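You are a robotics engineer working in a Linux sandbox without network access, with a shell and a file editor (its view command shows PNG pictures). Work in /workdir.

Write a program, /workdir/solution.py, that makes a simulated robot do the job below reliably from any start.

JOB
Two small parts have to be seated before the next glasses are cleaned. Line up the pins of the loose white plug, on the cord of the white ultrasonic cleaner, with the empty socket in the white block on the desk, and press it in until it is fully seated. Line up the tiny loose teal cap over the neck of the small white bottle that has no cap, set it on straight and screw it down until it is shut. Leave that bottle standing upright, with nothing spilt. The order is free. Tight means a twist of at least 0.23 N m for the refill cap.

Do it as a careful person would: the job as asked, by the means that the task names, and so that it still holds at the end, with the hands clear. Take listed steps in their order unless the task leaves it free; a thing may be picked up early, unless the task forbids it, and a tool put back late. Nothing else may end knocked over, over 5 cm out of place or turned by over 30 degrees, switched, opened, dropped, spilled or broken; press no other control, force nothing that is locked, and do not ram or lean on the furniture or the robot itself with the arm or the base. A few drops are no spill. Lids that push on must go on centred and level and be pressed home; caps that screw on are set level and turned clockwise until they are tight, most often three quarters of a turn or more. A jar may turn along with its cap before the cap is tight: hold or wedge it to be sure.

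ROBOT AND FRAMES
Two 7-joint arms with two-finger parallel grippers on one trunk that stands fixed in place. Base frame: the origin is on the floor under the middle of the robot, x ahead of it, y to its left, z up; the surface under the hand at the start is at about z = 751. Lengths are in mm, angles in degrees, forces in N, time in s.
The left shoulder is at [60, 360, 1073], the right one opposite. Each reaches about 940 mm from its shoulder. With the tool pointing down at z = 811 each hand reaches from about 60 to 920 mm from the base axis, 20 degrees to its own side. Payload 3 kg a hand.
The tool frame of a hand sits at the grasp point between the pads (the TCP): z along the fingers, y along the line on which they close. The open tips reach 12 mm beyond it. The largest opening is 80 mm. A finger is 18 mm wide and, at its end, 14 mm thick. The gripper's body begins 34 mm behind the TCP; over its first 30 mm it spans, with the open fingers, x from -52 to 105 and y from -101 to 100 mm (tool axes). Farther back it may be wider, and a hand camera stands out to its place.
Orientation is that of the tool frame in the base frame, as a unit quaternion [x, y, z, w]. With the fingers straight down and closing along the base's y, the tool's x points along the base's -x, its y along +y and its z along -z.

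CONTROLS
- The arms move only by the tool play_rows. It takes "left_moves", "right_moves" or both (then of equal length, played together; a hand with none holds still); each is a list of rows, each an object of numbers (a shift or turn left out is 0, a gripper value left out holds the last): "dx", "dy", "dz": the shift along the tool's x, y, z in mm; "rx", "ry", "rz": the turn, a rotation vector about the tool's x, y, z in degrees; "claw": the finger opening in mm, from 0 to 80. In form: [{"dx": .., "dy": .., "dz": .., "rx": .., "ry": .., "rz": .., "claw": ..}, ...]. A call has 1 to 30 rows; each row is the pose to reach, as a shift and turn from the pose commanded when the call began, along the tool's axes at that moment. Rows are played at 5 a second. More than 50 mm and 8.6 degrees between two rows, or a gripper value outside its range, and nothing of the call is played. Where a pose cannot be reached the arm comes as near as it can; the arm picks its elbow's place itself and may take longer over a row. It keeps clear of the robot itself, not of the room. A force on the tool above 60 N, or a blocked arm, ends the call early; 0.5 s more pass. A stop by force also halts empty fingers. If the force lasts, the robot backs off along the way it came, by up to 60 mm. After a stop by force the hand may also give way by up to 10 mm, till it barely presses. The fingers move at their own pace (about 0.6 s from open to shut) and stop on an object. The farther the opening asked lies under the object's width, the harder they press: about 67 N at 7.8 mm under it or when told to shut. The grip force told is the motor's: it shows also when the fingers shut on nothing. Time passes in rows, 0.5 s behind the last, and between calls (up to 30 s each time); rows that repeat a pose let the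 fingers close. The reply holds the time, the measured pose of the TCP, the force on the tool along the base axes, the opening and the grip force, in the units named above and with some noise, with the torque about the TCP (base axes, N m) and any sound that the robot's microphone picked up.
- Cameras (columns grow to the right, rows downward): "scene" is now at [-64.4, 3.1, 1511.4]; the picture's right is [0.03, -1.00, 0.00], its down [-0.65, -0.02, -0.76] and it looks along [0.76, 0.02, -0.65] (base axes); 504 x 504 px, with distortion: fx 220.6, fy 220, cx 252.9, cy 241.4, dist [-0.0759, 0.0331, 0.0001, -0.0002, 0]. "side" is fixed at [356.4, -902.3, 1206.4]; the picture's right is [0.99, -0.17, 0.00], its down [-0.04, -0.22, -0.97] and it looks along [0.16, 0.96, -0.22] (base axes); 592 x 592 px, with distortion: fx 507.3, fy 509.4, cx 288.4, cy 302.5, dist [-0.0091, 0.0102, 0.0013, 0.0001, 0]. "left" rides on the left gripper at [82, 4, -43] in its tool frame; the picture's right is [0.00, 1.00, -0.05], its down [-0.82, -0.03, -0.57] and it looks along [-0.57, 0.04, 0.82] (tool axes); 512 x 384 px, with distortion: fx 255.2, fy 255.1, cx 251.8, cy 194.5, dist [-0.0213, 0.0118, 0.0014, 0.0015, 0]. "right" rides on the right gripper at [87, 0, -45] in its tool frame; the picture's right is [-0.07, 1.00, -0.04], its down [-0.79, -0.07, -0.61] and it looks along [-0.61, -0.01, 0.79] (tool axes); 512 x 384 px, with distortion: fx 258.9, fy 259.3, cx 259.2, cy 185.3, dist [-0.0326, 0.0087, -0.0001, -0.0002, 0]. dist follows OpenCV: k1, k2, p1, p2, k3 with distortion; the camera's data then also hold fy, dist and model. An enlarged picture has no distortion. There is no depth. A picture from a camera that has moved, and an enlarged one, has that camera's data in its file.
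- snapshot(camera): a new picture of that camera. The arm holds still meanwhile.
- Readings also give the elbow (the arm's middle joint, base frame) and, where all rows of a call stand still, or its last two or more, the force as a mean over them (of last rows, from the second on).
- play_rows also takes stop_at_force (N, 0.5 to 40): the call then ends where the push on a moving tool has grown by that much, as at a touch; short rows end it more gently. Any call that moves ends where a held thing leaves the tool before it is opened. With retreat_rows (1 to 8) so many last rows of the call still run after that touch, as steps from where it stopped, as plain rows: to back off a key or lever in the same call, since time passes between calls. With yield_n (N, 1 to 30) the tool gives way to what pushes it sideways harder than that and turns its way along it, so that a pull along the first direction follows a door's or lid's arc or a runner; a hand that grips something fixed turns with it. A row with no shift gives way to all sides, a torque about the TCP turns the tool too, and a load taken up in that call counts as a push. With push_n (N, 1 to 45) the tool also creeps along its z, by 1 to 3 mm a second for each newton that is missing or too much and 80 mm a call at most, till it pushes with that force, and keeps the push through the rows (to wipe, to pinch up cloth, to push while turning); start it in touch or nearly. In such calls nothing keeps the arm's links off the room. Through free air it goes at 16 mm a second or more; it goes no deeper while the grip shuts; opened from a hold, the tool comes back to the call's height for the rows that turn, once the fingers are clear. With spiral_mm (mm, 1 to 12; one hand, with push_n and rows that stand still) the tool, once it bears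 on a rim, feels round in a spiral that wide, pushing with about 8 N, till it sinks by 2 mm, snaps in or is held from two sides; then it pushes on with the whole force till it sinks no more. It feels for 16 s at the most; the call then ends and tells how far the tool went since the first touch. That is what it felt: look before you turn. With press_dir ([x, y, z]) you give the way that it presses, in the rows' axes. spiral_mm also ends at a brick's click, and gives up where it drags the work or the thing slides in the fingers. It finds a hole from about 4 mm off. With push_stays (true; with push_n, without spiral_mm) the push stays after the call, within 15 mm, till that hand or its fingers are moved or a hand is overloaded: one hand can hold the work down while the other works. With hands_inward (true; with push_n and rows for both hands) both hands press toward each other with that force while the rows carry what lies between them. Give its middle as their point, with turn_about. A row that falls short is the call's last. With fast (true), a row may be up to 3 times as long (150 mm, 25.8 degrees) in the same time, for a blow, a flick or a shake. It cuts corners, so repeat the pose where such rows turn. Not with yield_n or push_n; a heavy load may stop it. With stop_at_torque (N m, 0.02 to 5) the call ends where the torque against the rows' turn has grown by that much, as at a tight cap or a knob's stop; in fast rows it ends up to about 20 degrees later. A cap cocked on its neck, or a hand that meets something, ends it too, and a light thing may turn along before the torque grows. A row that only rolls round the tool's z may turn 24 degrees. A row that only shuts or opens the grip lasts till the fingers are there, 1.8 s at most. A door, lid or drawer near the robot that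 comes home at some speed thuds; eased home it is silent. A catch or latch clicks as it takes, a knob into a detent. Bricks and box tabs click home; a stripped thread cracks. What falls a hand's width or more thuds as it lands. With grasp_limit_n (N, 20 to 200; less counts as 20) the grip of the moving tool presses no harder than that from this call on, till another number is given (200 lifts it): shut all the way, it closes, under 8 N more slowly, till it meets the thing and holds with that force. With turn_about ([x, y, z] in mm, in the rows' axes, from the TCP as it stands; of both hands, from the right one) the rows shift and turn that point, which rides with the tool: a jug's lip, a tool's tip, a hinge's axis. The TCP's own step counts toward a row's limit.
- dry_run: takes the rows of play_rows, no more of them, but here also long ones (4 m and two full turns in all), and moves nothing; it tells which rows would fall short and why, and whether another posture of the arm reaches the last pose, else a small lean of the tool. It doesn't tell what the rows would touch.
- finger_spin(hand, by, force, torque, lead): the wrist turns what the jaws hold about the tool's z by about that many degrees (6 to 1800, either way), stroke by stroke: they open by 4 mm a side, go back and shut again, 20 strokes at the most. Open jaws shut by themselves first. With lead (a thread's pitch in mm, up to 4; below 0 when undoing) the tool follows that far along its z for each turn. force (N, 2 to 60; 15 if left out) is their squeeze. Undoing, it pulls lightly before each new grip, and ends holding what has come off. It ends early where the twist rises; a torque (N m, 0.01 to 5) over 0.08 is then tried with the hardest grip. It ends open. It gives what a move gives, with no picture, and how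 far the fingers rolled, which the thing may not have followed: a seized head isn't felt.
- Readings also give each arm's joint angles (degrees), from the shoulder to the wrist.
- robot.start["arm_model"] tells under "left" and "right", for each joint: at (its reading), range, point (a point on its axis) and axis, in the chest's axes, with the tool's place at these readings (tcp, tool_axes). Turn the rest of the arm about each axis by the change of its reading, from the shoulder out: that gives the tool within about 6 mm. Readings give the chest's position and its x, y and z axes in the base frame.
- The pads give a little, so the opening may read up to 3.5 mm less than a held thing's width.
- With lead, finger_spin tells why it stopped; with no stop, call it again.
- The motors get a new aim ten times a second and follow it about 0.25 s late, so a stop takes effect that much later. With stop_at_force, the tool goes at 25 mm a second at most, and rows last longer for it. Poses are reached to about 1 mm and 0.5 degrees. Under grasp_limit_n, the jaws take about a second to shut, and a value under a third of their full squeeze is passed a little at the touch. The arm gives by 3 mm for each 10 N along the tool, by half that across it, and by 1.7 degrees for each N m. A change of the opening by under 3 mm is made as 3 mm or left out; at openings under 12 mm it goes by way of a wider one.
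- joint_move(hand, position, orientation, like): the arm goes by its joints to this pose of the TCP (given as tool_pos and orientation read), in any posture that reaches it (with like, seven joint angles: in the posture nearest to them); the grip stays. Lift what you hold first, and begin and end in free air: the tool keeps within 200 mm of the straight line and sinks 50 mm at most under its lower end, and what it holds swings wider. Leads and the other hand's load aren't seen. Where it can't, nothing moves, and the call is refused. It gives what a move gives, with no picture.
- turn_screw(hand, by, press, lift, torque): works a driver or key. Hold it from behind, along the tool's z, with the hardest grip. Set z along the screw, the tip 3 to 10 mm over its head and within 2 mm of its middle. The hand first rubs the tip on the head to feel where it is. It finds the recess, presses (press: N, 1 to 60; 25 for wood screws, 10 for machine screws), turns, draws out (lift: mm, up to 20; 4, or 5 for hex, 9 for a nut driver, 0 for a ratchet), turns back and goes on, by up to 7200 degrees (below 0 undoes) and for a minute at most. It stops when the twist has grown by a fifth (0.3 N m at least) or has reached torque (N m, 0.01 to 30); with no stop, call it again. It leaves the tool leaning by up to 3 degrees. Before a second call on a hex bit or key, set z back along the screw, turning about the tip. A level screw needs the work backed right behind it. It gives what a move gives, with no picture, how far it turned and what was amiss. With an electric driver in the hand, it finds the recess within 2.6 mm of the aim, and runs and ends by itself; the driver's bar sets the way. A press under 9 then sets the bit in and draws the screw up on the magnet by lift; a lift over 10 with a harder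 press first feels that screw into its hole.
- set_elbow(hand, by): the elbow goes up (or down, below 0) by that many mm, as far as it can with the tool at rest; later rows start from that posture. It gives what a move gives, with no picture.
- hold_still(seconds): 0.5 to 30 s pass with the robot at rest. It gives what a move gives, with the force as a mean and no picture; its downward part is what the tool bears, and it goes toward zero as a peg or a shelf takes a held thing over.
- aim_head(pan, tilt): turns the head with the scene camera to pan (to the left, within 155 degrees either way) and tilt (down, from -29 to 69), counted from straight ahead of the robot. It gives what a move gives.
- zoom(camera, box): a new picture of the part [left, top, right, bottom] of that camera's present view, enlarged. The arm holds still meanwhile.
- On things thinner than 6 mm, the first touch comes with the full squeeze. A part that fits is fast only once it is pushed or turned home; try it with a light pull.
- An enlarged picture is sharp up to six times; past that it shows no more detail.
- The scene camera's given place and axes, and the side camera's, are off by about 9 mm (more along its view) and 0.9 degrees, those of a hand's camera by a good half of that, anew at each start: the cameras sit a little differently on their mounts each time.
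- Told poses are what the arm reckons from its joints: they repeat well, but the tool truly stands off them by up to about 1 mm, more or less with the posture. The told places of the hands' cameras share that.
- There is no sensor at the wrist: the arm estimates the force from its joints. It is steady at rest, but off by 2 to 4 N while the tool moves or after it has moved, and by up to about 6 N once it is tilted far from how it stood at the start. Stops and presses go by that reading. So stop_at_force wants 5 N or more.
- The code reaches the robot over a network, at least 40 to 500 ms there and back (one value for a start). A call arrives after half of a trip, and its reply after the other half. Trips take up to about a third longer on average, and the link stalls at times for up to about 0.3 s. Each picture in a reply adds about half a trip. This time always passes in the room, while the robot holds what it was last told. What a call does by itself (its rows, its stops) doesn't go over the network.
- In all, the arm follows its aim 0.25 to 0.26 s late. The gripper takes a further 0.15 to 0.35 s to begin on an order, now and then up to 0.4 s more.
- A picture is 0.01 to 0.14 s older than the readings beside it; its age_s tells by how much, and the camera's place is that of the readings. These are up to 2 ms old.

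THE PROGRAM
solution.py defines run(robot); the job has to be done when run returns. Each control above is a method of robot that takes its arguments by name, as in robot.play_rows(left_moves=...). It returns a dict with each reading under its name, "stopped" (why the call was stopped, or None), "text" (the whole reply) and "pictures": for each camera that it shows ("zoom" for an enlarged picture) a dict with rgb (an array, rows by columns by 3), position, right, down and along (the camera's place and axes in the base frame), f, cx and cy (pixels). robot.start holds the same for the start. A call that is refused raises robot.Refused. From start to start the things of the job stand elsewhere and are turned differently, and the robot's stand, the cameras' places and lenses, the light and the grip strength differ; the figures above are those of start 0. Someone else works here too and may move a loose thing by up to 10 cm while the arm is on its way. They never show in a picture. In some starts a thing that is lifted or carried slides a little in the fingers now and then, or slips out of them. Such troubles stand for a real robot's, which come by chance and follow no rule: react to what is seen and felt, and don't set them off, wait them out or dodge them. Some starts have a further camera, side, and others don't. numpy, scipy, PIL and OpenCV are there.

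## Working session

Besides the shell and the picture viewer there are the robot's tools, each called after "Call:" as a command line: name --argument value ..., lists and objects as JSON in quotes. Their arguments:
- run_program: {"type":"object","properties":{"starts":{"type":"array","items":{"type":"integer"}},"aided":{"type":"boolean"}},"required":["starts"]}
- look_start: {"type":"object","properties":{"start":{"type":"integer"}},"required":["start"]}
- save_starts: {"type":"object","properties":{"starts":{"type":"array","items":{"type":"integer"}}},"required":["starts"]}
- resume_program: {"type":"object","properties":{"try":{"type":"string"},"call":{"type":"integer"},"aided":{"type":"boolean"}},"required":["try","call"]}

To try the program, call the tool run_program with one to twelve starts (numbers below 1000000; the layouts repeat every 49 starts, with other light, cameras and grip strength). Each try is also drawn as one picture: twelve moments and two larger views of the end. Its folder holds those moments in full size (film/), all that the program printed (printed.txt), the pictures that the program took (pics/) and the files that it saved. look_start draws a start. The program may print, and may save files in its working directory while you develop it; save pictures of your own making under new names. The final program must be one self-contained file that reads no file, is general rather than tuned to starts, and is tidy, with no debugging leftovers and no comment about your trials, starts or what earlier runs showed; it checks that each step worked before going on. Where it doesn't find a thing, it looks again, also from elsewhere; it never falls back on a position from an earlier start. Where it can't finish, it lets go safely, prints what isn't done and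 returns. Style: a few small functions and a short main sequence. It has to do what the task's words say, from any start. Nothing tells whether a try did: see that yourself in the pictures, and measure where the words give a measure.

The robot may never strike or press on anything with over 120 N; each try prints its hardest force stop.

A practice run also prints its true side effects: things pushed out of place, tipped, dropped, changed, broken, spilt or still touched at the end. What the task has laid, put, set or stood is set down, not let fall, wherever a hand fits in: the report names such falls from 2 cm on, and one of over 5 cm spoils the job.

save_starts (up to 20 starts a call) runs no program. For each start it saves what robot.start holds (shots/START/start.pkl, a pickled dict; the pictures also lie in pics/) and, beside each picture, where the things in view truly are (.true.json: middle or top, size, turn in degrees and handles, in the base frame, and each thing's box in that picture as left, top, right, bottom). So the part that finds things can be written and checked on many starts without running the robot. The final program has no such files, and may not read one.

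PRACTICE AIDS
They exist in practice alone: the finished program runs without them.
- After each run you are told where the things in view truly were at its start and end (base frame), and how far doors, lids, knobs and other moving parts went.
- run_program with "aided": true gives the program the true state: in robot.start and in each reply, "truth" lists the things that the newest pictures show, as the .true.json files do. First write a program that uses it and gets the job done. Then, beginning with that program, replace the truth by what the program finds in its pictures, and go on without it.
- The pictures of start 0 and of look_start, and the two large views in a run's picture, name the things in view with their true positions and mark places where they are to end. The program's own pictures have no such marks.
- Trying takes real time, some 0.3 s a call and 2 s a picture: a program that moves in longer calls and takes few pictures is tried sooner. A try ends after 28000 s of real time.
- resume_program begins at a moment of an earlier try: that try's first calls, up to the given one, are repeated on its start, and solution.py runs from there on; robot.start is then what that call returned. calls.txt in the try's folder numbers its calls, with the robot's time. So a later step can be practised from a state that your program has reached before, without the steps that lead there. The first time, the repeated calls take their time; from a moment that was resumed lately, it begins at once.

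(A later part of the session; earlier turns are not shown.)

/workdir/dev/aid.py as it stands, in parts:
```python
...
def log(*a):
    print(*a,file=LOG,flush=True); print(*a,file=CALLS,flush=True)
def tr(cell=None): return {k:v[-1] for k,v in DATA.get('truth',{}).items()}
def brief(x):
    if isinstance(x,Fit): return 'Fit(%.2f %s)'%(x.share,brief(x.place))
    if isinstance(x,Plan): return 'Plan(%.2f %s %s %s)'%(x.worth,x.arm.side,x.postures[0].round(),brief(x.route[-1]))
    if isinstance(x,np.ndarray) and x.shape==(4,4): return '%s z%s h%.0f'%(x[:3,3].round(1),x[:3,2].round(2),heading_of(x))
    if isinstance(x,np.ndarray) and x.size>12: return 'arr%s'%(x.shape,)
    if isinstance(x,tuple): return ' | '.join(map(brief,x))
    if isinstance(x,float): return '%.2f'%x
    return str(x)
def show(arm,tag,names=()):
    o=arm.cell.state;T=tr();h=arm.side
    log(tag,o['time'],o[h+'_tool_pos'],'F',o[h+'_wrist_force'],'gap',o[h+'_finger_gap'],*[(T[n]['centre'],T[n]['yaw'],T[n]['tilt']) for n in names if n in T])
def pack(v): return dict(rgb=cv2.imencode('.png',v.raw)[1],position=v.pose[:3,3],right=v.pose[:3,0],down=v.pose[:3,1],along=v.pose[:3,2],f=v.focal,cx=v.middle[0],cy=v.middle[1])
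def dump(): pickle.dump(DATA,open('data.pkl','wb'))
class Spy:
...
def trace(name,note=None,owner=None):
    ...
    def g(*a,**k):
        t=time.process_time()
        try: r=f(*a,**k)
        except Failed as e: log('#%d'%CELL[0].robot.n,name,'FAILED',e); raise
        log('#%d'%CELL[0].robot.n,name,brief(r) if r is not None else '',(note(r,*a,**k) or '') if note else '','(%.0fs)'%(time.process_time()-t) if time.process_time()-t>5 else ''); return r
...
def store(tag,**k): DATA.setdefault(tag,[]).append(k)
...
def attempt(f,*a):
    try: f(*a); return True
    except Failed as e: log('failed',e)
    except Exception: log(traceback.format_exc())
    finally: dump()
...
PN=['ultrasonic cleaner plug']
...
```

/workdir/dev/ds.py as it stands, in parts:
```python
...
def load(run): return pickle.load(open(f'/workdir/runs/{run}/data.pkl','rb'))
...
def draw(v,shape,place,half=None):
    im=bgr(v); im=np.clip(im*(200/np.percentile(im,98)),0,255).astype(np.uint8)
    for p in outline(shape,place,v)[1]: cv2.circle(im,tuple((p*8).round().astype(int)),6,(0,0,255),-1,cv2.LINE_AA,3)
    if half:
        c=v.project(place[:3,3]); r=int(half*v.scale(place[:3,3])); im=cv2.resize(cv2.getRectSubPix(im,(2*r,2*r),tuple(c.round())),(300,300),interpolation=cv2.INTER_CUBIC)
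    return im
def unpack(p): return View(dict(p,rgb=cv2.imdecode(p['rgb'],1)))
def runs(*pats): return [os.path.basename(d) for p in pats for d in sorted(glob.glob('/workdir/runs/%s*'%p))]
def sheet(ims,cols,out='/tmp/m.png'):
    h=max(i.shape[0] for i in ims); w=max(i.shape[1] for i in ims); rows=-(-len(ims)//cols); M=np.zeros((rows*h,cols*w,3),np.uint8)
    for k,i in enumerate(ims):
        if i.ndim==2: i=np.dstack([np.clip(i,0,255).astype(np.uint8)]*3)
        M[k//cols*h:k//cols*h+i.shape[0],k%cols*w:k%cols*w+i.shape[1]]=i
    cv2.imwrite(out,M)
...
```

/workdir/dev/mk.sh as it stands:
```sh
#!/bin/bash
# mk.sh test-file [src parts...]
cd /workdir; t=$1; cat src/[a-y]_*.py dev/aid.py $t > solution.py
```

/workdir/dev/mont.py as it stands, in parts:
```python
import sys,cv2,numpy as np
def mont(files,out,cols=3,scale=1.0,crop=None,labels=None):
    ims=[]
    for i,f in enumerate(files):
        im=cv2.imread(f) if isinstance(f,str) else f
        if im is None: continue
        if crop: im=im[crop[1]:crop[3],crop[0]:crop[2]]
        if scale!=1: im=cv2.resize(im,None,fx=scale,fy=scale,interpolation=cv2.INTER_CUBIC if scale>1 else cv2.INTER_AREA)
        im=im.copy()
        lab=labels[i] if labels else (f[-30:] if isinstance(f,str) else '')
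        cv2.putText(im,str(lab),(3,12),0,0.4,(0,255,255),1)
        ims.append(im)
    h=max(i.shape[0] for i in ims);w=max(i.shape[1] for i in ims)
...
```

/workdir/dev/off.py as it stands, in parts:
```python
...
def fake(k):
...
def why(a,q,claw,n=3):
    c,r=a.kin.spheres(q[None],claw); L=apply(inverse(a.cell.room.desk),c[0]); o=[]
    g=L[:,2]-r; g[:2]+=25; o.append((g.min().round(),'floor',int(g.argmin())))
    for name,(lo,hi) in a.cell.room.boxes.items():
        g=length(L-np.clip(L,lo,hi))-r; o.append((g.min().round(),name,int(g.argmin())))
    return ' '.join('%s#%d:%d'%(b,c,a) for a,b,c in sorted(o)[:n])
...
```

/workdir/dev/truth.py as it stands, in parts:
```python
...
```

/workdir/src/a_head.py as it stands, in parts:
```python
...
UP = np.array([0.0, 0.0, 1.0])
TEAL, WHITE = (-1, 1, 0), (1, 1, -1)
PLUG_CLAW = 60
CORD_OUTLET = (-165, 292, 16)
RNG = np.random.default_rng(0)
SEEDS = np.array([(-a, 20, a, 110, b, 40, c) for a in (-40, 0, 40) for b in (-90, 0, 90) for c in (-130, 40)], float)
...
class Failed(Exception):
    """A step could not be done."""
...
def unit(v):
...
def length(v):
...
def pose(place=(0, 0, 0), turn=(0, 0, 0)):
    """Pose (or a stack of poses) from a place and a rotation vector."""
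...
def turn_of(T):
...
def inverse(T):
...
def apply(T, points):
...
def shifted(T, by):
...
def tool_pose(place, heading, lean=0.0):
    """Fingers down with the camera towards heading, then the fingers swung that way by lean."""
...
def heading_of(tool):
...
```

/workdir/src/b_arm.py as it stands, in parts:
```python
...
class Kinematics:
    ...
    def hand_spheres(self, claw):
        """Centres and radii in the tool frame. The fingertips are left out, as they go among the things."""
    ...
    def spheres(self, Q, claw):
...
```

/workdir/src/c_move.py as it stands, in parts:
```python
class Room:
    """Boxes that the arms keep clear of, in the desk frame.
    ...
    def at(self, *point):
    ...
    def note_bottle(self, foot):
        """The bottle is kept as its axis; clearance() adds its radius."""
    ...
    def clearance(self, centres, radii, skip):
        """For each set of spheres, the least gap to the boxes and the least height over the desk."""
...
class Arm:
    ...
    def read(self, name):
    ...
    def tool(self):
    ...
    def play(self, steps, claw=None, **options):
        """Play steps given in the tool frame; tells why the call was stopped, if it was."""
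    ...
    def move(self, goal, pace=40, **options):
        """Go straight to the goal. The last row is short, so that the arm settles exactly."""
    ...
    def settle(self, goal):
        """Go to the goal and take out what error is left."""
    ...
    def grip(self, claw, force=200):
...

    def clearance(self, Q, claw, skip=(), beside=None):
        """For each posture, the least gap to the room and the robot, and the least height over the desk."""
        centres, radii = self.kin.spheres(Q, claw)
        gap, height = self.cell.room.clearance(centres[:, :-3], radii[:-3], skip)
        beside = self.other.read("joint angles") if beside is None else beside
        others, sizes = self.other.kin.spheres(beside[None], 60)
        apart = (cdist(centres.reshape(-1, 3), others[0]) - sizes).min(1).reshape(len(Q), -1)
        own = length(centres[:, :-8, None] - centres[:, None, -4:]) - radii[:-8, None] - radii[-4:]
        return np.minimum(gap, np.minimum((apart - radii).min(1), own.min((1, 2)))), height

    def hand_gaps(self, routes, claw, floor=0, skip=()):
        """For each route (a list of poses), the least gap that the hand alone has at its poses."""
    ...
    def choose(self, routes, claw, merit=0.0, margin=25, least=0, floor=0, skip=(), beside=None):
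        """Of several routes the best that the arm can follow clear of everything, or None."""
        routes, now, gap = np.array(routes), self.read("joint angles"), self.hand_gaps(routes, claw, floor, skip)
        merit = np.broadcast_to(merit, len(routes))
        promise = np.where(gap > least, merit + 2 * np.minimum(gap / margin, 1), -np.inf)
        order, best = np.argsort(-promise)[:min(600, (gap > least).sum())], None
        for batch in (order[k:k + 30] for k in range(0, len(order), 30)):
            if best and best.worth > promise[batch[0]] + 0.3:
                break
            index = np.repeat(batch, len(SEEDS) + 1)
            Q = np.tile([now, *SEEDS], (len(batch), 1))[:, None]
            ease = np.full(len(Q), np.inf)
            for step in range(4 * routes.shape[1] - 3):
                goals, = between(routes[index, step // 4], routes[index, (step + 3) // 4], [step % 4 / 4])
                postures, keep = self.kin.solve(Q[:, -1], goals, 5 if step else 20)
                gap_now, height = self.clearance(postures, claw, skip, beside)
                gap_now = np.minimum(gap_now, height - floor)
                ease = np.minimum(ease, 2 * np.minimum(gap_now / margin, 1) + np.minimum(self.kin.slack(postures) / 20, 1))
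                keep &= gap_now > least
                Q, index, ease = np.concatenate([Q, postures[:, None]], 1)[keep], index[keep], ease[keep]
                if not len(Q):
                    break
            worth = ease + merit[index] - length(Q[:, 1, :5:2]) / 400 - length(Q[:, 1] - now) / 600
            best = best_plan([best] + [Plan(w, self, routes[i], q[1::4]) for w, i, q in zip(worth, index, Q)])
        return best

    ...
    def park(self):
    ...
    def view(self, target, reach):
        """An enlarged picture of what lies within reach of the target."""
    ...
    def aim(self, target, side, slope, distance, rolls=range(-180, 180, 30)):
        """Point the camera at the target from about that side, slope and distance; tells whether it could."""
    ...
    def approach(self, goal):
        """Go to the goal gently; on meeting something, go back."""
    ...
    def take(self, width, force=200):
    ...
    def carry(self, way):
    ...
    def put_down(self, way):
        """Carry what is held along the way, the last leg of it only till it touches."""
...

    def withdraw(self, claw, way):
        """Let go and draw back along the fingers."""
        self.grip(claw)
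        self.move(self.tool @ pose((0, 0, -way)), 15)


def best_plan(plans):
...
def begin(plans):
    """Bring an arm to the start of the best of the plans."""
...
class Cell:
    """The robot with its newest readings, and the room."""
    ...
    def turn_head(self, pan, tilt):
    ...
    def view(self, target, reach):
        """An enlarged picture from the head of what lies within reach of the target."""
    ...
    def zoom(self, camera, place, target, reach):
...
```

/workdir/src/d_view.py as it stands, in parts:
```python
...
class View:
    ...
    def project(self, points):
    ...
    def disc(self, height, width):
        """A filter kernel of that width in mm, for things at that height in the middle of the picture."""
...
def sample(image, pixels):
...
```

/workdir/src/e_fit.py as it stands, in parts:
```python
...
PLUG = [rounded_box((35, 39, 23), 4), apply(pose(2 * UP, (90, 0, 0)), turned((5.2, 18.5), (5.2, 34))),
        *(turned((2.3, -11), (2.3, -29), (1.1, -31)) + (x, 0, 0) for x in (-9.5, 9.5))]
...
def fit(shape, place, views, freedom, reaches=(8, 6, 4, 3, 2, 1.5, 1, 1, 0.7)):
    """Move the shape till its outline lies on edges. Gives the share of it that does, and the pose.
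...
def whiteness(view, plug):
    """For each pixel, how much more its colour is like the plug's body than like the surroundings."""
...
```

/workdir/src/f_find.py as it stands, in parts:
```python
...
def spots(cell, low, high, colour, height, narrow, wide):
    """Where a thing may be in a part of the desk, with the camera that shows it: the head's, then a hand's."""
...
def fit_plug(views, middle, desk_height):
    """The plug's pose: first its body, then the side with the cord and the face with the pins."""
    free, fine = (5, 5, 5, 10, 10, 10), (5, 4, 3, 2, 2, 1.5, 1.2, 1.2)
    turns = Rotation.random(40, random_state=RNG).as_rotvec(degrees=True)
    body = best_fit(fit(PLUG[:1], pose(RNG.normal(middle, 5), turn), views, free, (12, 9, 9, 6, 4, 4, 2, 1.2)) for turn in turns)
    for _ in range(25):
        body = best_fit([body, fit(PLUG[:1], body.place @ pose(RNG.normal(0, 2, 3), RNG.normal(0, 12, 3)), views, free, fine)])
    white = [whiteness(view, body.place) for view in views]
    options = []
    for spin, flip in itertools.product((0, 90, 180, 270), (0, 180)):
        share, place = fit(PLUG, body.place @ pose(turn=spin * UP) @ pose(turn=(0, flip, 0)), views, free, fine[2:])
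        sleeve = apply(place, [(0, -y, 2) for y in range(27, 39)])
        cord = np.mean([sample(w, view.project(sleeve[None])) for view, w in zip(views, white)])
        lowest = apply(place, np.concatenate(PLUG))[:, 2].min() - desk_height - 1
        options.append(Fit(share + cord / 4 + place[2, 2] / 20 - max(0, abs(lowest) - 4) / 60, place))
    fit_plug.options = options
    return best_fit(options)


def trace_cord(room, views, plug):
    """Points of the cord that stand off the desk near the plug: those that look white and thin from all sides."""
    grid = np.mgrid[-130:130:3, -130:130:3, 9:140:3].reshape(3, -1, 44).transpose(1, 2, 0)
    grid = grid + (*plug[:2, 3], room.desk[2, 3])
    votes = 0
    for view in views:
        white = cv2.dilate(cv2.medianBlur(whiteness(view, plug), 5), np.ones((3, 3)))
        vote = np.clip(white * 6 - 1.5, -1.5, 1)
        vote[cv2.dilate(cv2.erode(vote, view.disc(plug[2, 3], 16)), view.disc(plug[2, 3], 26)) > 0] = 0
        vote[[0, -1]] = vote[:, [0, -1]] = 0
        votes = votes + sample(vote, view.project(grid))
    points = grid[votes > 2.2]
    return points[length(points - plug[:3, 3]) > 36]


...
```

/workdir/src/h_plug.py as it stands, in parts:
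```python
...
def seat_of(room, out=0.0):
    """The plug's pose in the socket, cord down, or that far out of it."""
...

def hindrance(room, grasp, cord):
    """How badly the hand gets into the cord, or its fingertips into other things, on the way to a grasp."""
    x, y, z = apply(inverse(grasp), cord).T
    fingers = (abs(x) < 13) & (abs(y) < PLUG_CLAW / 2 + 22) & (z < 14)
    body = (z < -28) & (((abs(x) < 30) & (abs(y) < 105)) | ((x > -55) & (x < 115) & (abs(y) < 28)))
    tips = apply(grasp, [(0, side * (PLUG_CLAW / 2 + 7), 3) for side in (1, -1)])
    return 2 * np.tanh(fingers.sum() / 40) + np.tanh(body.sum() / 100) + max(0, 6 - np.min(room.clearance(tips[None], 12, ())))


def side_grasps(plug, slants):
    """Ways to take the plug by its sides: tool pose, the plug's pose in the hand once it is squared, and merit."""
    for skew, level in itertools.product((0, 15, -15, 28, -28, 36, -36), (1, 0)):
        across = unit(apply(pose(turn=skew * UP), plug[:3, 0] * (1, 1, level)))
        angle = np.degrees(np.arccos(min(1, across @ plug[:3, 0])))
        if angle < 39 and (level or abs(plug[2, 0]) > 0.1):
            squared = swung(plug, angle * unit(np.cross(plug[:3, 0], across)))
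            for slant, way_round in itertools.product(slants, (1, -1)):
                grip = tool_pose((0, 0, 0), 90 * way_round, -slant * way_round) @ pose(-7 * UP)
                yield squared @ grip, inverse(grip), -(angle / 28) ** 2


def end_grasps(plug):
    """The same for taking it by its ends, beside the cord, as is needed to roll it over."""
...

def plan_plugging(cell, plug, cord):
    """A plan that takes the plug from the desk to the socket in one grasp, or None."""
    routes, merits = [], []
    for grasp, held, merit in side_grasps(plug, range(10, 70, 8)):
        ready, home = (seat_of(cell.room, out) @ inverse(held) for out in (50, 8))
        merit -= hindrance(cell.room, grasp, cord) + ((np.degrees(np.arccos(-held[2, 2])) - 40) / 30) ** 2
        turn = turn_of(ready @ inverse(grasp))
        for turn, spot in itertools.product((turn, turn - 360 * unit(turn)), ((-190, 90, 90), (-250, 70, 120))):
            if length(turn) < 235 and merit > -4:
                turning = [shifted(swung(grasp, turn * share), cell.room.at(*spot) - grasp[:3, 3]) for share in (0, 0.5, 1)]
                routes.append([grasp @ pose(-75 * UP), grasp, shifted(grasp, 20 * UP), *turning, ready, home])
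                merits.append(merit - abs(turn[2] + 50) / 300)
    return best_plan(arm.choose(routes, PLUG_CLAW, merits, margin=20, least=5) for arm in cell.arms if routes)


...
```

```bash
cd /workdir && python - <<'EOF'
import re
p='src/f_find.py'; s=open(p).read()
a=s.index('def trace_cord'); 
s=s[:a]+'''def cord_votes(view, plug):
    """For each pixel, from -1 to 1, how much it looks like the cord: white and thin."""
    vote = np.clip(cv2.medianBlur(whiteness(view, plug), 3) * 6 - 1.5, -1, 1)
    vote[cv2.dilate(cv2.erode(vote, view.disc(plug[2, 3], 16)), view.disc(plug[2, 3], 22)) > 0] = 0
    vote = cv2.GaussianBlur(vote, (0, 0), 1.2)
    vote[[0, -1]] = vote[:, [0, -1]] = 0
    return vote


def trace_cord(room, views, plug):
    """The cord's course from the plug to the cleaner, by a beam search in steps of 10 mm."""
    votes, outlet = [cord_votes(view, plug) for view in views], room.at(*CORD_OUTLET)
    cords, scores = apply(plug, [(0, -24, 2), (0, -34, 2)])[None], np.zeros(1)
    for left in range(CORD_LENGTH - 10, -1, -10):
        parents = RNG.integers(len(cords), size=30000)
        last = unit(cords[parents, -1] - cords[parents, -2])
        ahead = unit(RNG.normal(last, 0.3))
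        points = cords[parents, -1:] + ahead[:, None] * [[3.3], [6.7], [10]]
        ends, height = points[:, -1], points[:, -1, 2] - room.desk[2, 3]
        scores = scores[parents] + sum(sample(vote, view.project(points)).mean(1) for vote, view in zip(votes, views))
        scores -= 3 * length(ahead - last) ** 2 + np.maximum(-height, height / 300) + np.maximum(0, length(ends - outlet) - left) / 5
        order = np.argsort(-scores)
        keep = order[np.sort(np.unique(ends[order] // 4 @ (1, 1e3, 1e6), return_index=True)[1])[:800]]
        cords, scores = np.concatenate([cords[parents[keep]], ends[keep, None]], 1), scores[keep]
    trace_cord.score = scores[0]
    return ndimage.gaussian_filter1d(ndimage.zoom(cords[0], (3, 1), order=1), 3, axis=0, mode="nearest")


def find_plug(cell):
    """The pose of the loose plug and the course of its cord."""
    arm, room = cell.right, cell.room
    for _, place in spots(cell, (-420, -80), (90, 340), WHITE, 28, 16, 70):
        near, wide = [], []
        for side, slope in ((250, 45), (190, 75), (185, 40), (125, 50)):
            if arm.aim(place, side, slope, 260):
                near.append(arm.view(place, 60))
                wide.append(arm.view(place, 300))
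        if len(near) > 1:
            share, plug = fit_plug(near, place, room.desk[2, 3])
            if share > 0.85:
                return plug, trace_cord(room, wide, plug)
    raise Failed("the plug was not found")


'''
open(p,'w').write(s)
p='src/a_head.py'; s=open(p).read()
s=s.replace("CORD_OUTLET = (-165, 292, 16)","CORD_OUTLET, CORD_LENGTH = (-165, 292, 16), 380")
open(p,'w').write(s)

p='src/h_plug.py'; s=open(p).read()
a=s.index('def hindrance'); b=s.index('def side_grasps')
s=s[:a]+'''def unwinding(room, plug, cord):
    """The turn about the vertical that points the plug's cord at the robot and takes the coils out of it."""
    far = np.outer(np.geomspace(3, 3000, 90), UP)
    line = np.r_[plug[:3, 3] + far[::-1], cord + np.linspace(10 * UP, 0, len(cord)), cord[-1] - far]
    steps, apart = np.gradient(line, axis=0), line[:, None] - line
    writhe = np.degrees(((np.cross(steps[:, None], steps) * apart).sum(2) / (length(apart) ** 3 + 1)).sum() / 2)
    x, y, _ = plug[:3, 1] @ room.desk[:3, :3]
    turns = np.arange(-360, 361, 360) - np.degrees(np.arctan2(y, x))
    unwinding.writhe = writhe
    return min(turns, key=lambda turn: abs(turn + writhe + 20))


def hindrance(arm, grasp, cord):
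    """How badly the hand gets into the cord, or its fingertips into other things, on the way to a grasp."""
    centres, radii = arm.kin.hand_spheres(PLUG_CLAW)
    tips = np.array([(0, side * (PLUG_CLAW / 2 + 7), 2) for side in (1, -1)])
    swept = np.concatenate([apply(inverse(grasp), cord) + back * UP for back in range(0, 80, 12)])
    body, ends = np.max(radii + 5 - cdist(swept, centres), initial=0), np.max(15 - cdist(swept, tips), initial=0)
    gap = np.min(arm.cell.room.clearance(apply(grasp, tips)[None], 12, ()))
    return body / 12 + ends / 6 + max(0, 6 - gap)


'''+s[b:]
a=s.index('def plan_plugging')
s=s[:a]+'''def lift_route(grasp, spot, swing):
    """Poses that take the plug, bring it to the spot with the fingers down and swing it round there."""
    swinging = [tool_pose(spot, heading_of(grasp) + swing * k / 3) for k in range(4)]
    return [grasp @ pose(-75 * UP), grasp, shifted(grasp, 20 * UP), *swinging]


def plan_plugging(cell, plug, cord):
    """A plan that takes the plug from the desk to the socket in one grasp, or None."""
    room, routes, merits = cell.room, [], []
    turn = unwinding(room, plug, cord)
    for grasp, held, merit in side_grasps(plug, range(10, 70, 8)):
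        merit -= hindrance(cell.right, grasp, cord) + ((np.degrees(np.arccos(-held[2, 2])) - 40) / 30) ** 2
        for spot, short in itertools.product(((-190, 100, 85), (-240, 110, 85)), (0, 45)):
            route = lift_route(grasp, room.at(*spot), turn - np.clip(turn, -short, short))
            routes.append(route + [seat_of(room, out) @ inverse(held) for out in (50, 0)])
            merits.append(merit - short / 200)
    return best_plan(arm.choose(routes, PLUG_CLAW, merits, margin=20, least=3) for arm in cell.arms if routes)


def plan_shifting(cell, plug, cord):
    """A plan that lays the plug on an open part of the desk, pins down and cord unwound as far as can be, or None."""
    room, routes, merits = cell.room, [], []
    turn = unwinding(room, plug, cord) + 70
    for grasp, held, merit in (*side_grasps(plug, range(0, 360, 10)), *end_grasps(plug)):
        if grasp[2, 2] > 0 or cell.right.hand_gaps([[grasp]], PLUG_CLAW)[0] < 3:
            continue
        merit -= hindrance(cell.right, grasp, cord)
        for lean in (0, 25, -25, 50, -50):
            lying = tool_pose((0, 0, 0), 0, lean) @ held
            height, askew = 1 - apply(lying, np.concatenate(PLUG))[:, 2].min(), np.arccos(lying[2, :3] @ (0, 0.4, 0.9))
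            for share, y in itertools.product((1, 0.7, 0.4, 0), (50, 100)) if height > 17 else ():
                put = tool_pose(room.at(-200, y, height), heading_of(grasp) + share * turn, lean)
                route = lift_route(grasp, room.at(-210, 100, 85), share * turn)
                routes.append(route + [shifted(put, 25 * UP), put, put @ pose(-75 * UP)])
                merits.append(merit - 3 * askew - (1 - share) * abs(turn) / 70 - y / 200)
    return best_plan(arm.choose(routes, PLUG_CLAW, merits, margin=20, least=3) for arm in cell.arms if routes)


'''
open(p,'w').write(s)
EOF
cat > /tmp/tw.py <<'EOF'
exec(open('/workdir/dev/ds.py').read())
ims=[]
for r in runs(*sys.argv[1:]):
    D=load(r); k=int(r.split('start')[1])%49
    for e in D.get('cord',[])[:1]:
        room=Room(); room.desk=D['desk']; views=[unpack(v) for v in e['views']]; plug=e['plug']
        if r<'030': plug=room.desk@pickle.load(open(f'/workdir/dev/cord{k}.pkl','rb'))[0]
        if k==32:
            f=D['fit_plug'][-1]; near=[unpack(v) for v in f['views']]; plug=fit_plug(near,f['middle'],f['z']).place; print([round(o.share,2) for o in fit_plug.options])
            ims+=[draw(v,PLUG,plug,45) for v in near]
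        c=trace_cord(room,views,plug)
        pickle.dump((inverse(room.desk)@plug,apply(inverse(room.desk),c)),open(f'/workdir/dev/cord{k}.pkl','wb'))
        t=unwinding(room,plug,c); print('%d: sc %.0f turn %.0f off %.0f'%(k,trace_cord.score,t,t+unwinding.writhe+20),end=' | ')
if ims: sheet(ims,4)
EOF
python /tmp/tw.py 028 029 030
```

```text
13: sc 59 turn 310 off -15 | [np.float64(0.45), np.float64(0.48), np.float64(0.62), np.float64(0.63), np.float64(0.52), np.float64(0.46), np.float64(0.52), np.float64(0.54)]
32: sc 27 turn -124 off -144 | 8: sc 78 turn -130 off 97 | 9: sc 73 turn -294 off -67 | 23: sc 34 turn -50 off 113 | 33: sc 37 turn 27 off -16 | 34: sc 54 turn -214 off 104 | 35: sc 84 turn -204 off 4 | 36: sc 65 turn 320 off 68 | 40: sc 76 turn -165 off -111 | 42: sc 80 turn -108 off 51 | 45: sc 58 turn -157 off 73 | 46: sc 80 turn -153 off 79 | 1: sc 68 turn -171 off 113 | 0: sc 79 turn -308 off 9 | 3: sc 89 turn 249 off 28 | 38: sc 29 turn -152 off 68 | 4: sc 58 turn -262 off 45 | 
```

View /tmp/m.png

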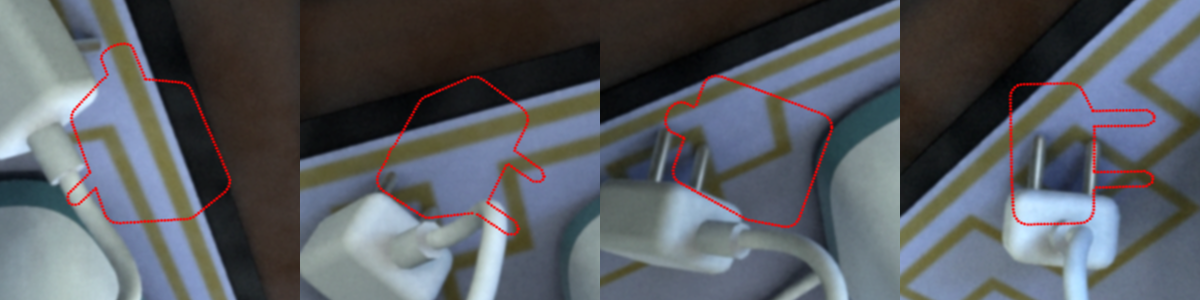

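```bash
cd /workdir && rm dev/cord32.pkl && python - <<'EOF'
p='src/f_find.py'; s=open(p).read()
s=s.replace("Rotation.random(40,","Rotation.random(70,").replace("RNG.normal(middle, 5), turn","RNG.normal(middle, (11, 11, 4)), turn")
open(p,'w').write(s)
EOF
cat > /tmp/a.py <<'EOF'
exec(open('/workdir/dev/off.py').read())
ks=[int(a) for a in sys.argv[1:]] or sorted(int(f[17:-4]) for f in glob.glob('/workdir/dev/cord*.pkl'))
def desc(p,cord):
    if not p: return 'NONE'
    a=p.arm; g,h=a.clearance(p.postures,PLUG_CLAW); i=int(np.minimum(g,h).argmin()); G=p.route[1]
    sw=sum(turn_of(p.route[k+1]@inverse(p.route[k]))[2] for k in (3,4,5))
    return '%.1f %s lean %.0f hind %.1f swing %.0f [%d %s] endlean %.0f h%.0f q4 %d'%(p.worth,a.side[0],np.degrees(np.arccos(-G[2,2])),hindrance(a,G,cord),sw,i,why(a,p.postures[i],PLUG_CLAW,1),np.degrees(np.arccos(-p.route[-1][2,2])),heading_of(p.route[-1]),p.postures[-1][3])
for k in ks:
    cell,T=fake(k); room=cell.room; room.note_bottle(np.array(T['refill bottle']['centre']))
    P,c=pickle.load(open(f'/workdir/dev/cord{k}.pkl','rb')); plug=room.desk@P; cord=apply(room.desk,c)
    t=time.time(); p=plan_plugging(cell,plug,cord); t1=time.time()-t
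    print(k,'turn %.0f'%unwinding(room,plug,cord),'D',desc(p,cord),'%.0fs'%t1,end=' ')
    if not p or p.worth<1:
        t=time.time(); p=plan_shifting(cell,plug,cord); print('\n     S',desc(p,cord),'%.0fs'%(time.time()-t),end='')
    print(flush=True)
EOF
export OMP_NUM_THREADS=1; python /tmp/a.py 0 1 3 4 8 9 13 23 > /tmp/o1 & python /tmp/a.py 33 34 35 36 38 40 42 45 46 > /tmp/o2; wait; cat /tmp/o1 /tmp/o2
```

```text
0 turn -308 D NONE 1s 
     S -0.6 r lean 2 hind 1.8 swing -238 [1 floor#40:-63] endlean 50 h74 q4 124 2s
1 turn -171 D NONE 0s 
     S NONE 0s
3 turn 249 D 2.3 r lean 1 hind 0.0 swing 249 [8 floor#40:-59] endlean 64 h2 q4 80 2s 
4 turn -262 D 0.8 r lean 22 hind 0.0 swing -262 [8 floor#40:-56] endlean 40 h178 q4 75 1s 
     S -0.2 r lean 22 hind 0.0 swing -134 [2 floor#40:-56] endlean 25 h-82 q4 81 2s
8 turn -130 D NONE 0s 
     S -1.9 l lean 42 hind 0.0 swing -60 [1 floor#40:-64] endlean 25 h-67 q4 97 1s
9 turn -294 D NONE 13s 
     S 1.3 r lean 6 hind 0.1 swing -224 [1 floor#40:-66] endlean 0 h76 q4 71 8s
13 turn 310 D -1.9 r lean 10 hind 1.6 swing 310 [1 floor#40:-53] endlean 72 h-3 q4 74 2s 
     S -2.5 r lean 32 hind 0.0 swing 266 [1 floor#40:-53] endlean 0 h43 q4 97 9s
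23 turn -50 D NONE 0s 
     S 0.6 l lean 45 hind 0.0 swing 20 [8 floor#40:-51] endlean 50 h48 q4 63 4s
33 turn 27 D NONE 0s 
     S NONE 0s
34 turn -214 D NONE 0s 
     S -0.9 r lean 44 hind 0.1 swing -101 [1 floor#40:-64] endlean 50 h-79 q4 93 1s
35 turn -204 D 1.6 r lean 33 hind 0.0 swing -204 [8 floor#40:-55] endlean 40 h179 q4 102 3s 
36 turn 320 D NONE 0s 
     S -3.1 r lean 20 hind 0.0 swing 273 [0 floor#40:-60] endlean 0 h37 q4 95 3s
38 turn -152 D 2.6 l lean 2 hind 0.0 swing -152 [8 floor#40:-55] endlean 64 h-3 q4 63 1s 
40 turn -165 D NONE 5s 
     S 1.8 r lean 30 hind 0.0 swing -95 [1 floor#40:-62] endlean 0 h-110 q4 69 8s
42 turn -108 D 2.1 r lean 26 hind 0.0 swing -108 [1 floor#40:-68] endlean 48 h177 q4 80 1s 
45 turn -157 D NONE 0s 
     S -1.6 r lean 51 hind 1.3 swing -61 [1 floor#40:-51] endlean 50 h-81 q4 101 1s
46 turn -153 D 0.1 r lean 30 hind 0.0 swing -153 [8 floor#40:-61] endlean 32 h-176 q4 50 2s 
     S 1.1 r lean 42 hind 0.0 swing -58 [8 floor#40:-61] endlean 50 h-66 q4 65 1s
```

```bash
cd /workdir && python - <<'EOF'
p='src/c_move.py'; s=open(p).read()
s=s.replace("skip=(), beside=None):\n        \"\"\"Of several","skip=(), beside=None, seeds=SEEDS):\n        \"\"\"Of several")
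s=s.replace("np.repeat(batch, len(SEEDS) + 1)","np.repeat(batch, len(seeds) + 1)").replace("np.tile([now, *SEEDS]","np.tile([now, *seeds]")
s=s.replace('''    def withdraw(self''','''    def press(self, direction, force, **options):
        self.play([np.eye(4)] * 12, push_n=force, press_dir=(direction @ self.tool[:3, :3]).tolist(), **options)

    def withdraw(self''')
open(p,'w').write(s)
p='dev/off.py'; s=open(p).read()
s=s.replace("c,r=a.kin.spheres(q[None],claw); L","c,r=a.kin.spheres(q[None],claw); c=c[:,:-3]; r=r[:-3]; L").replace("; g[:2]+=25","")
open(p,'w').write(s)
EOF
cat > src/i_plugging.py <<'EOF'
def take_plug(plan, plug):
    """Follow the plan as far as its grasp, looking at the plug twice on the way in case it has moved."""
    _, arm, route, _ = begin([plan])
    arm.grip(PLUG_CLAW)
    seen = plug
    try:
        for short in (32, 0):
            view = arm.view(seen[:3, 3], 55)
            share, seen = fit(PLUG, seen, [view], (3, 3, 1, 4, 4, 4), (10, 7, 5, 4, 3, 2, 1.5, 1.5))
            moved = (seen - plug)[:3, 3] * (1, 1, 0)
            log('  confirm plug', round(share,2), (seen - plug)[:3, 3], turn_of(inverse(plug) @ seen)); store('take', view=pack(view), plug=plug, seen=seen)
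            if share < 0.55 or length(moved) > 15:
                raise Failed("the plug is no longer where it was seen")
            arm.approach(shifted(route[1], moved) @ pose(-short * UP))
        arm.take(37)
    except Failed:
        arm.grip(PLUG_CLAW)
        arm.move(route[0], 15)
        raise


def insert_plug(arm, held):
    """Bring the pins of the held plug into the holes, far enough for it to stay there."""
    room = arm.cell.room

    def gap():
        return (inverse(seat_of(room)) @ arm.tool @ held)[2, 3]

    for _ in range(3):
        plug = arm.tool @ held
        view = arm.view(plug[:3, 3], 42)
        share, seen = fit(PLUG, plug, [view], (0.3, 3, 3, 5, 0.3, 0.3), (6, 5, 4, 3, 2, 1.5, 1.2, 1))
        d = inverse(plug) @ seen; log('  in hand', round(share,2), d[:3, 3], turn_of(d)); store('hand', view=pack(view), plug=plug, seen=seen)
        held = inverse(arm.tool) @ seen
        ready, near, home = (seat_of(room, out) @ inverse(held) for out in (50, 27, 6))
        if not arm.choose([[ready, home]], PLUG_CLAW, seeds=()):
            raise Failed("the plug has turned in the fingers")
        arm.settle(near)
        show(arm, '  near', PN + ['socket'])
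        arm.move(home, 2, stop_at_force=8)
        show(arm, '  touch %.1f' % gap(), PN)
        if gap() > 15.5:
            arm.press(room.desk[:3, 0], 15, spiral_mm=5)
            show(arm, '  spiral %.1f' % gap(), PN)
        if gap() < 15.5:
            arm.move(shifted(arm.tool, (gap() - 4) * room.desk[:3, 0]), 2, stop_at_force=15)
            show(arm, '  in %.1f' % gap(), PN)
            return
        arm.carry([ready])
    raise Failed("the pins did not find the holes")


def press_plug(cell):
    """Press the plug home with the tips of the shut fingers."""
    room, routes, merits = cell.room, [], []
    for lean, heading, way_round in itertools.product((85, 75, 65, 55), (0, 15, -15, 30), (1, -1)):
        tip = room.desk @ tool_pose((-23, 0, 80), heading + 90 - 90 * way_round, lean * way_round) @ pose(-12 * UP)
        routes.append([shifted(tip, ahead * room.desk[:3, 0]) for ahead in (-60, 22)])
        merits.append(-((90 - lean) / 25) ** 2 - (heading / 25) ** 2 + way_round / 2)
    _, arm, route, q = begin([arm.choose(routes, 0, merits, margin=20, least=3) for arm in cell.arms])
    log('  press with', arm.side, brief(route[0]), q.round())
    arm.grip(0, 20)
    def back(): return apply(inverse(room.desk), apply(arm.tool, 12 * UP))
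    arm.move(route[1], 3, stop_at_force=6)
    show(arm, '  touch %s' % back(), PN)
    for f in (15, 30, 45):
        arm.press(room.desk[:3, 0], f)
        show(arm, '  press %d %s' % (f, back()), PN)
    arm.move(route[0], 10)
    store('seated', view=pack(arm.view(room.at(-11, 0, 80), 45)))
    show(arm, '  after', PN + ['socket'])


def plug_in(cell):
    """Lay the plug where one grasp can bring it to the socket, if need be, and plug it in."""
    for shifts in range(5):
        plug, cord = find_plug(cell)
        cell.right.park()
        plan = plan_plugging(cell, plug, cord)
        other = plan_shifting(cell, plug, cord) if not plan or plan.worth < 0.8 - 1.5 * shifts else None
        if not other:
            break
        take_plug(other, plug)
        try:
            other.arm.put_down(other.route[2:-1])
        finally:
            other.arm.withdraw(PLUG_CLAW, 75)
    take_plug(plan, plug)
    try:
        plan.arm.carry(plan.route[2:-1])
        insert_plug(plan.arm, inverse(plan.route[-1]) @ seat_of(cell.room))
    finally:
        plan.arm.withdraw(PLUG_CLAW, 60)
    press_plug(cell)


EOF
cat >> dev/aid.py <<'EOF'
trace('unwinding',lambda r,*a:'off %.0f score %.0f cleaner %s'%(r+unwinding.writhe+20,trace_cord.score,tr().get('ultrasonic cleaner',{}).get('centre')))
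EOF
cat > dev/t3.py <<'EOF'
def run(robot):
    cell=Cell(robot)
    if not attempt(survey,cell): return
    attempt(find_bottle,cell)
    for k in range(3):
        if attempt(plug_in,cell): break
    for a in cell.arms: attempt(a.park)
    U=DATA.get('truth',{}).get('ultrasonic cleaner')
    if U: log('CLEANER moved',np.subtract(U[-1]['centre'],U[0]['centre']))
    cell.turn_head(120,0)
EOF
dev/mk.sh dev/t3.py
```

```text
(no output)
```

Call:
run_program --starts '[38,0,3,4]' --aided true

```text
start 38: the program ran to its end; ended at 249 s after 160 calls; force stops 0; side effects: none; picture: runs/036_start38/film.png
truly, at the start (base frame, mm): ultrasonic cleaner plug middle [583.0, 19.0, 764.0], turned 60.0 degrees; socket middle [783.0, -135.0, 823.0], turned -93.0 degrees; refill bottle middle [387.0, 156.0, 795.0], turned -125.0 degrees; keyboard middle [791.0, 190.0, 1032.0], turned -91.0 degrees; cleaner lid middle [615.0, 268.0, 836.0], turned to -0.0 degrees (shut 0.0, open 98.0); cleaner start button middle [551.0, 211.0, 827.0], slid to -0.0 (shut 0.0, open 2.0); ultrasonic cleaner middle [604.0, 268.0, 785.0], turned -93.0 degrees; refill cap middle [565.0, 564.0, 844.0], turned -138.0 degrees; empty refill bottle middle [565.0, 564.0, 796.0], turned -138.0 degrees; computer mouse middle [972.0, 11.0, 1039.0], turned -110.0 degrees; lens brush middle [699.0, 467.0, 751.0], turned -42.0 degrees; ultrasonic cleaner cord middle [612.0, 25.0, 753.0]; reading glasses middle [750.0, 163.0, 765.0], turned -85.0 degrees; monitor screen middle [924.0, 576.0, 1250.0], turned to -0.0 degrees (shut 0.0, open 15.0)
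truly, at the end (base frame, mm): ultrasonic cleaner plug middle [770.0, -134.0, 823.0], turned -92.0 degrees; socket middle [783.0, -135.0, 823.0], turned -93.0 degrees; refill bottle middle [387.0, 156.0, 795.0], turned -125.0 degrees; refill cap middle [565.0, 564.0, 844.0], turned -138.0 degrees; measuring jug middle [416.0, 663.0, 815.0], turned -93.0 degrees
truly, parts that move: cleaner lid turns from 0 (shut) to 98 (open) degrees: -0 at the start, -0 to -0 on the way, -0 at the end; cleaner start button slides from 0 (shut) to 2 (open) mm: -0 at the start, -0 to -0 on the way, -0 at the end; monitor screen turns from 0 (shut) to 15 (open) degrees: -0 at the start, -0 to -0 on the way, -0 at the end; reading glasses left temple turns from 84 (shut) to 0 (open) degrees: 0 at the start, 0 to 0 on the way, 0 at the end; desk lamp switch slides from 0 (shut) to 2 (open) mm: -0 at the start, -0 to -0 on the way, -0 at the end; reading glasses right temple turns from 88 (shut) to 0 (open) degrees: 0 at the start, 0 to 0 on the way, 0 at the end; top pedestal drawer slides from 0 (shut) to 455 (open) mm: 0 at the start, 0 to 0 on the way, 0 at the end

start 0: the program ran to its end; ended at 245 s after 170 calls; force stops 0; side effects: none; picture: runs/036_start0/film.png
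truly, at the start (base frame, mm): ultrasonic cleaner plug middle [597.0, -12.0, 773.0], turned -139.0 degrees; socket middle [845.0, -198.0, 831.0], turned -86.0 degrees; refill bottle middle [306.0, 183.0, 803.0], turned 168.0 degrees; cleaner lid middle [633.0, 183.0, 845.0], turned to -0.0 degrees (shut 0.0, open 98.0); keyboard middle [834.0, 110.0, 1041.0], turned -95.0 degrees; cleaner start button middle [576.0, 119.0, 835.0], slid to -0.0 (shut 0.0, open 2.0); refill cap middle [555.0, 468.0, 852.0], turned -111.0 degrees; ultrasonic cleaner middle [622.0, 183.0, 794.0], turned -86.0 degrees; ultrasonic cleaner cord middle [656.0, 1.0, 804.0]; refill cap middle [455.0, -96.0, 759.0], turned -89.0 degrees
truly, at the end (base frame, mm): ultrasonic cleaner plug middle [449.0, 16.0, 771.0], turned 176.0 degrees; socket middle [845.0, -198.0, 831.0], turned -86.0 degrees; refill bottle middle [306.0, 183.0, 803.0], turned 168.0 degrees; refill cap middle [555.0, 468.0, 852.0], turned -111.0 degrees; measuring jug middle [382.0, 492.0, 824.0], turned -65.0 degrees; empty refill bottle middle [555.0, 468.0, 805.0], turned -111.0 degrees
truly, parts that move: cleaner lid turns from 0 (shut) to 98 (open) degrees: -0 at the start, -0 to -0 on the way, -0 at the end; cleaner start button slides from 0 (shut) to 2 (open) mm: -0 at the start, -0 to -0 on the way, -0 at the end; reading glasses left temple turns from 84 (shut) to 0 (open) degrees: 0 at the start, 0 to 0 on the way, 0 at the end; desk lamp switch slides from 0 (shut) to 2 (open) mm: -0 at the start, -0 to -0 on the way, -0 at the end; reading glasses right temple turns from 88 (shut) to 0 (open) degrees: 0 at the start, 0 to 0 on the way, 0 at the end; monitor screen turns from 0 (shut) to 15 (open)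 degrees: -0 at the start, -0 to -0 on the way, -0 at the end; top pedestal drawer slides from 0 (shut) to 455 (open) mm: 0 at the start, 0 to 0 on the way, 0 at the end; computer power button slides from 0 (shut) to 2 (open) mm: -0 at the start, -0 to -0 on the way, -0 at the end

start 3: the program ran to its end; ended at 294 s after 218 calls; force stops 0; side effects: none; picture: runs/036_start3/film.png
truly, at the start (base frame, mm): ultrasonic cleaner plug middle [569.0, -2.0, 768.0], turned 23.0 degrees; socket middle [849.0, -127.0, 827.0], turned -88.0 degrees; refill bottle middle [513.0, -113.0, 799.0], turned -179.0 degrees; cleaner start button middle [591.0, 200.0, 831.0], slid to -0.0 (shut 0.0, open 2.0); cleaner lid middle [651.0, 262.0, 840.0], turned to -0.0 degrees (shut 0.0, open 98.0); ultrasonic cleaner middle [640.0, 261.0, 790.0], turned -88.0 degrees; keyboard middle [866.0, 224.0, 1036.0], turned -88.0 degrees; ultrasonic cleaner cord middle [662.0, 7.0, 773.0]; refill cap middle [452.0, -20.0, 755.0], turned -102.0 degrees; reading glasses middle [788.0, 166.0, 771.0], turned -80.0 degrees
truly, at the end (base frame, mm): ultrasonic cleaner plug middle [835.0, -128.0, 827.0], turned -88.0 degrees; socket middle [849.0, -127.0, 827.0], turned -88.0 degrees; refill bottle middle [513.0, -113.0, 799.0], turned -179.0 degrees
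truly, parts that move: cleaner start button slides from 0 (shut) to 2 (open) mm: -0 at the start, -0 to -0 on the way, -0 at the end; cleaner lid turns from 0 (shut) to 98 (open) degrees: -0 at the start, -0 to -0 on the way, -0 at the end; reading glasses left temple turns from 84 (shut) to 0 (open) degrees: 0 at the start, 0 to 0 on the way, 0 at the end; desk lamp switch slides from 0 (shut) to 2 (open) mm: -0 at the start, -0 to -0 on the way, -0 at the end; reading glasses right temple turns from 88 (shut) to 0 (open) degrees: 0 at the start, 0 to 0 on the way, 0 at the end; monitor power button slides from 0 (shut) to 2 (open) mm: -0 at the start, -0 to -0 on the way, -0 at the end; computer power button slides from 0 (shut) to 2 (open) mm: -0 at the start, -0 to -0 on the way, -0 at the end; top pedestal drawer slides from 0 (shut) to 455 (open) mm: 0 at the start, 0 to 0 on the way, 0 at the end

start 4: the program ran to its end; ended at 289 s after 193 calls; force stops 0; side effects: none; picture: runs/036_start4/film.png
truly, at the start (base frame, mm): ultrasonic cleaner plug middle [782.0, -19.0, 765.0], turned 170.0 degrees; socket middle [902.0, -167.0, 824.0], turned -92.0 degrees; refill bottle middle [488.0, 121.0, 796.0], turned 136.0 degrees; cleaner start button middle [667.0, 177.0, 828.0], slid to -0.0 (shut 0.0, open 2.0); cleaner lid middle [731.0, 234.0, 837.0], turned to -0.0 degrees (shut 0.0, open 98.0); ultrasonic cleaner middle [720.0, 235.0, 787.0], turned -92.0 degrees; keyboard middle [930.0, 194.0, 1033.0], turned -86.0 degrees; refill cap middle [525.0, -47.0, 751.0], turned -129.0 degrees; refill cap middle [666.0, 529.0, 845.0], turned -69.0 degrees
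truly, at the end (base frame, mm): ultrasonic cleaner plug middle [888.0, -167.0, 824.0], turned -92.0 degrees; socket middle [902.0, -167.0, 824.0], turned -92.0 degrees; refill bottle middle [488.0, 121.0, 796.0], turned 136.0 degrees; measuring jug middle [529.0, 627.0, 817.0], turned -92.0 degrees; refill cap middle [666.0, 529.0, 845.0], turned -69.0 degrees
truly, parts that move: cleaner start button slides from 0 (shut) to 2 (open) mm: -0 at the start, -0 to -0 on the way, -0 at the end; cleaner lid turns from 0 (shut) to 98 (open) degrees: -0 at the start, -0 to -0 on the way, -0 at the end; reading glasses left temple turns from 84 (shut) to 0 (open) degrees: 0 at the start, 0 to 0 on the way, 0 at the end; desk lamp switch slides from 0 (shut) to 2 (open) mm: -0 at the start, -0 to -0 on the way, -0 at the end; reading glasses right temple turns from 88 (shut) to 0 (open) degrees: 0 at the start, 0 to 0 on the way, 0 at the end; top pedestal drawer slides from 0 (shut) to 455 (open) mm: 0 at the start, 0 to 0 on the way, 0 at the end; computer power button slides from 0 (shut) to 2 (open) mm: -0 at the start, -0 to -0 on the way, -0 at the end
```

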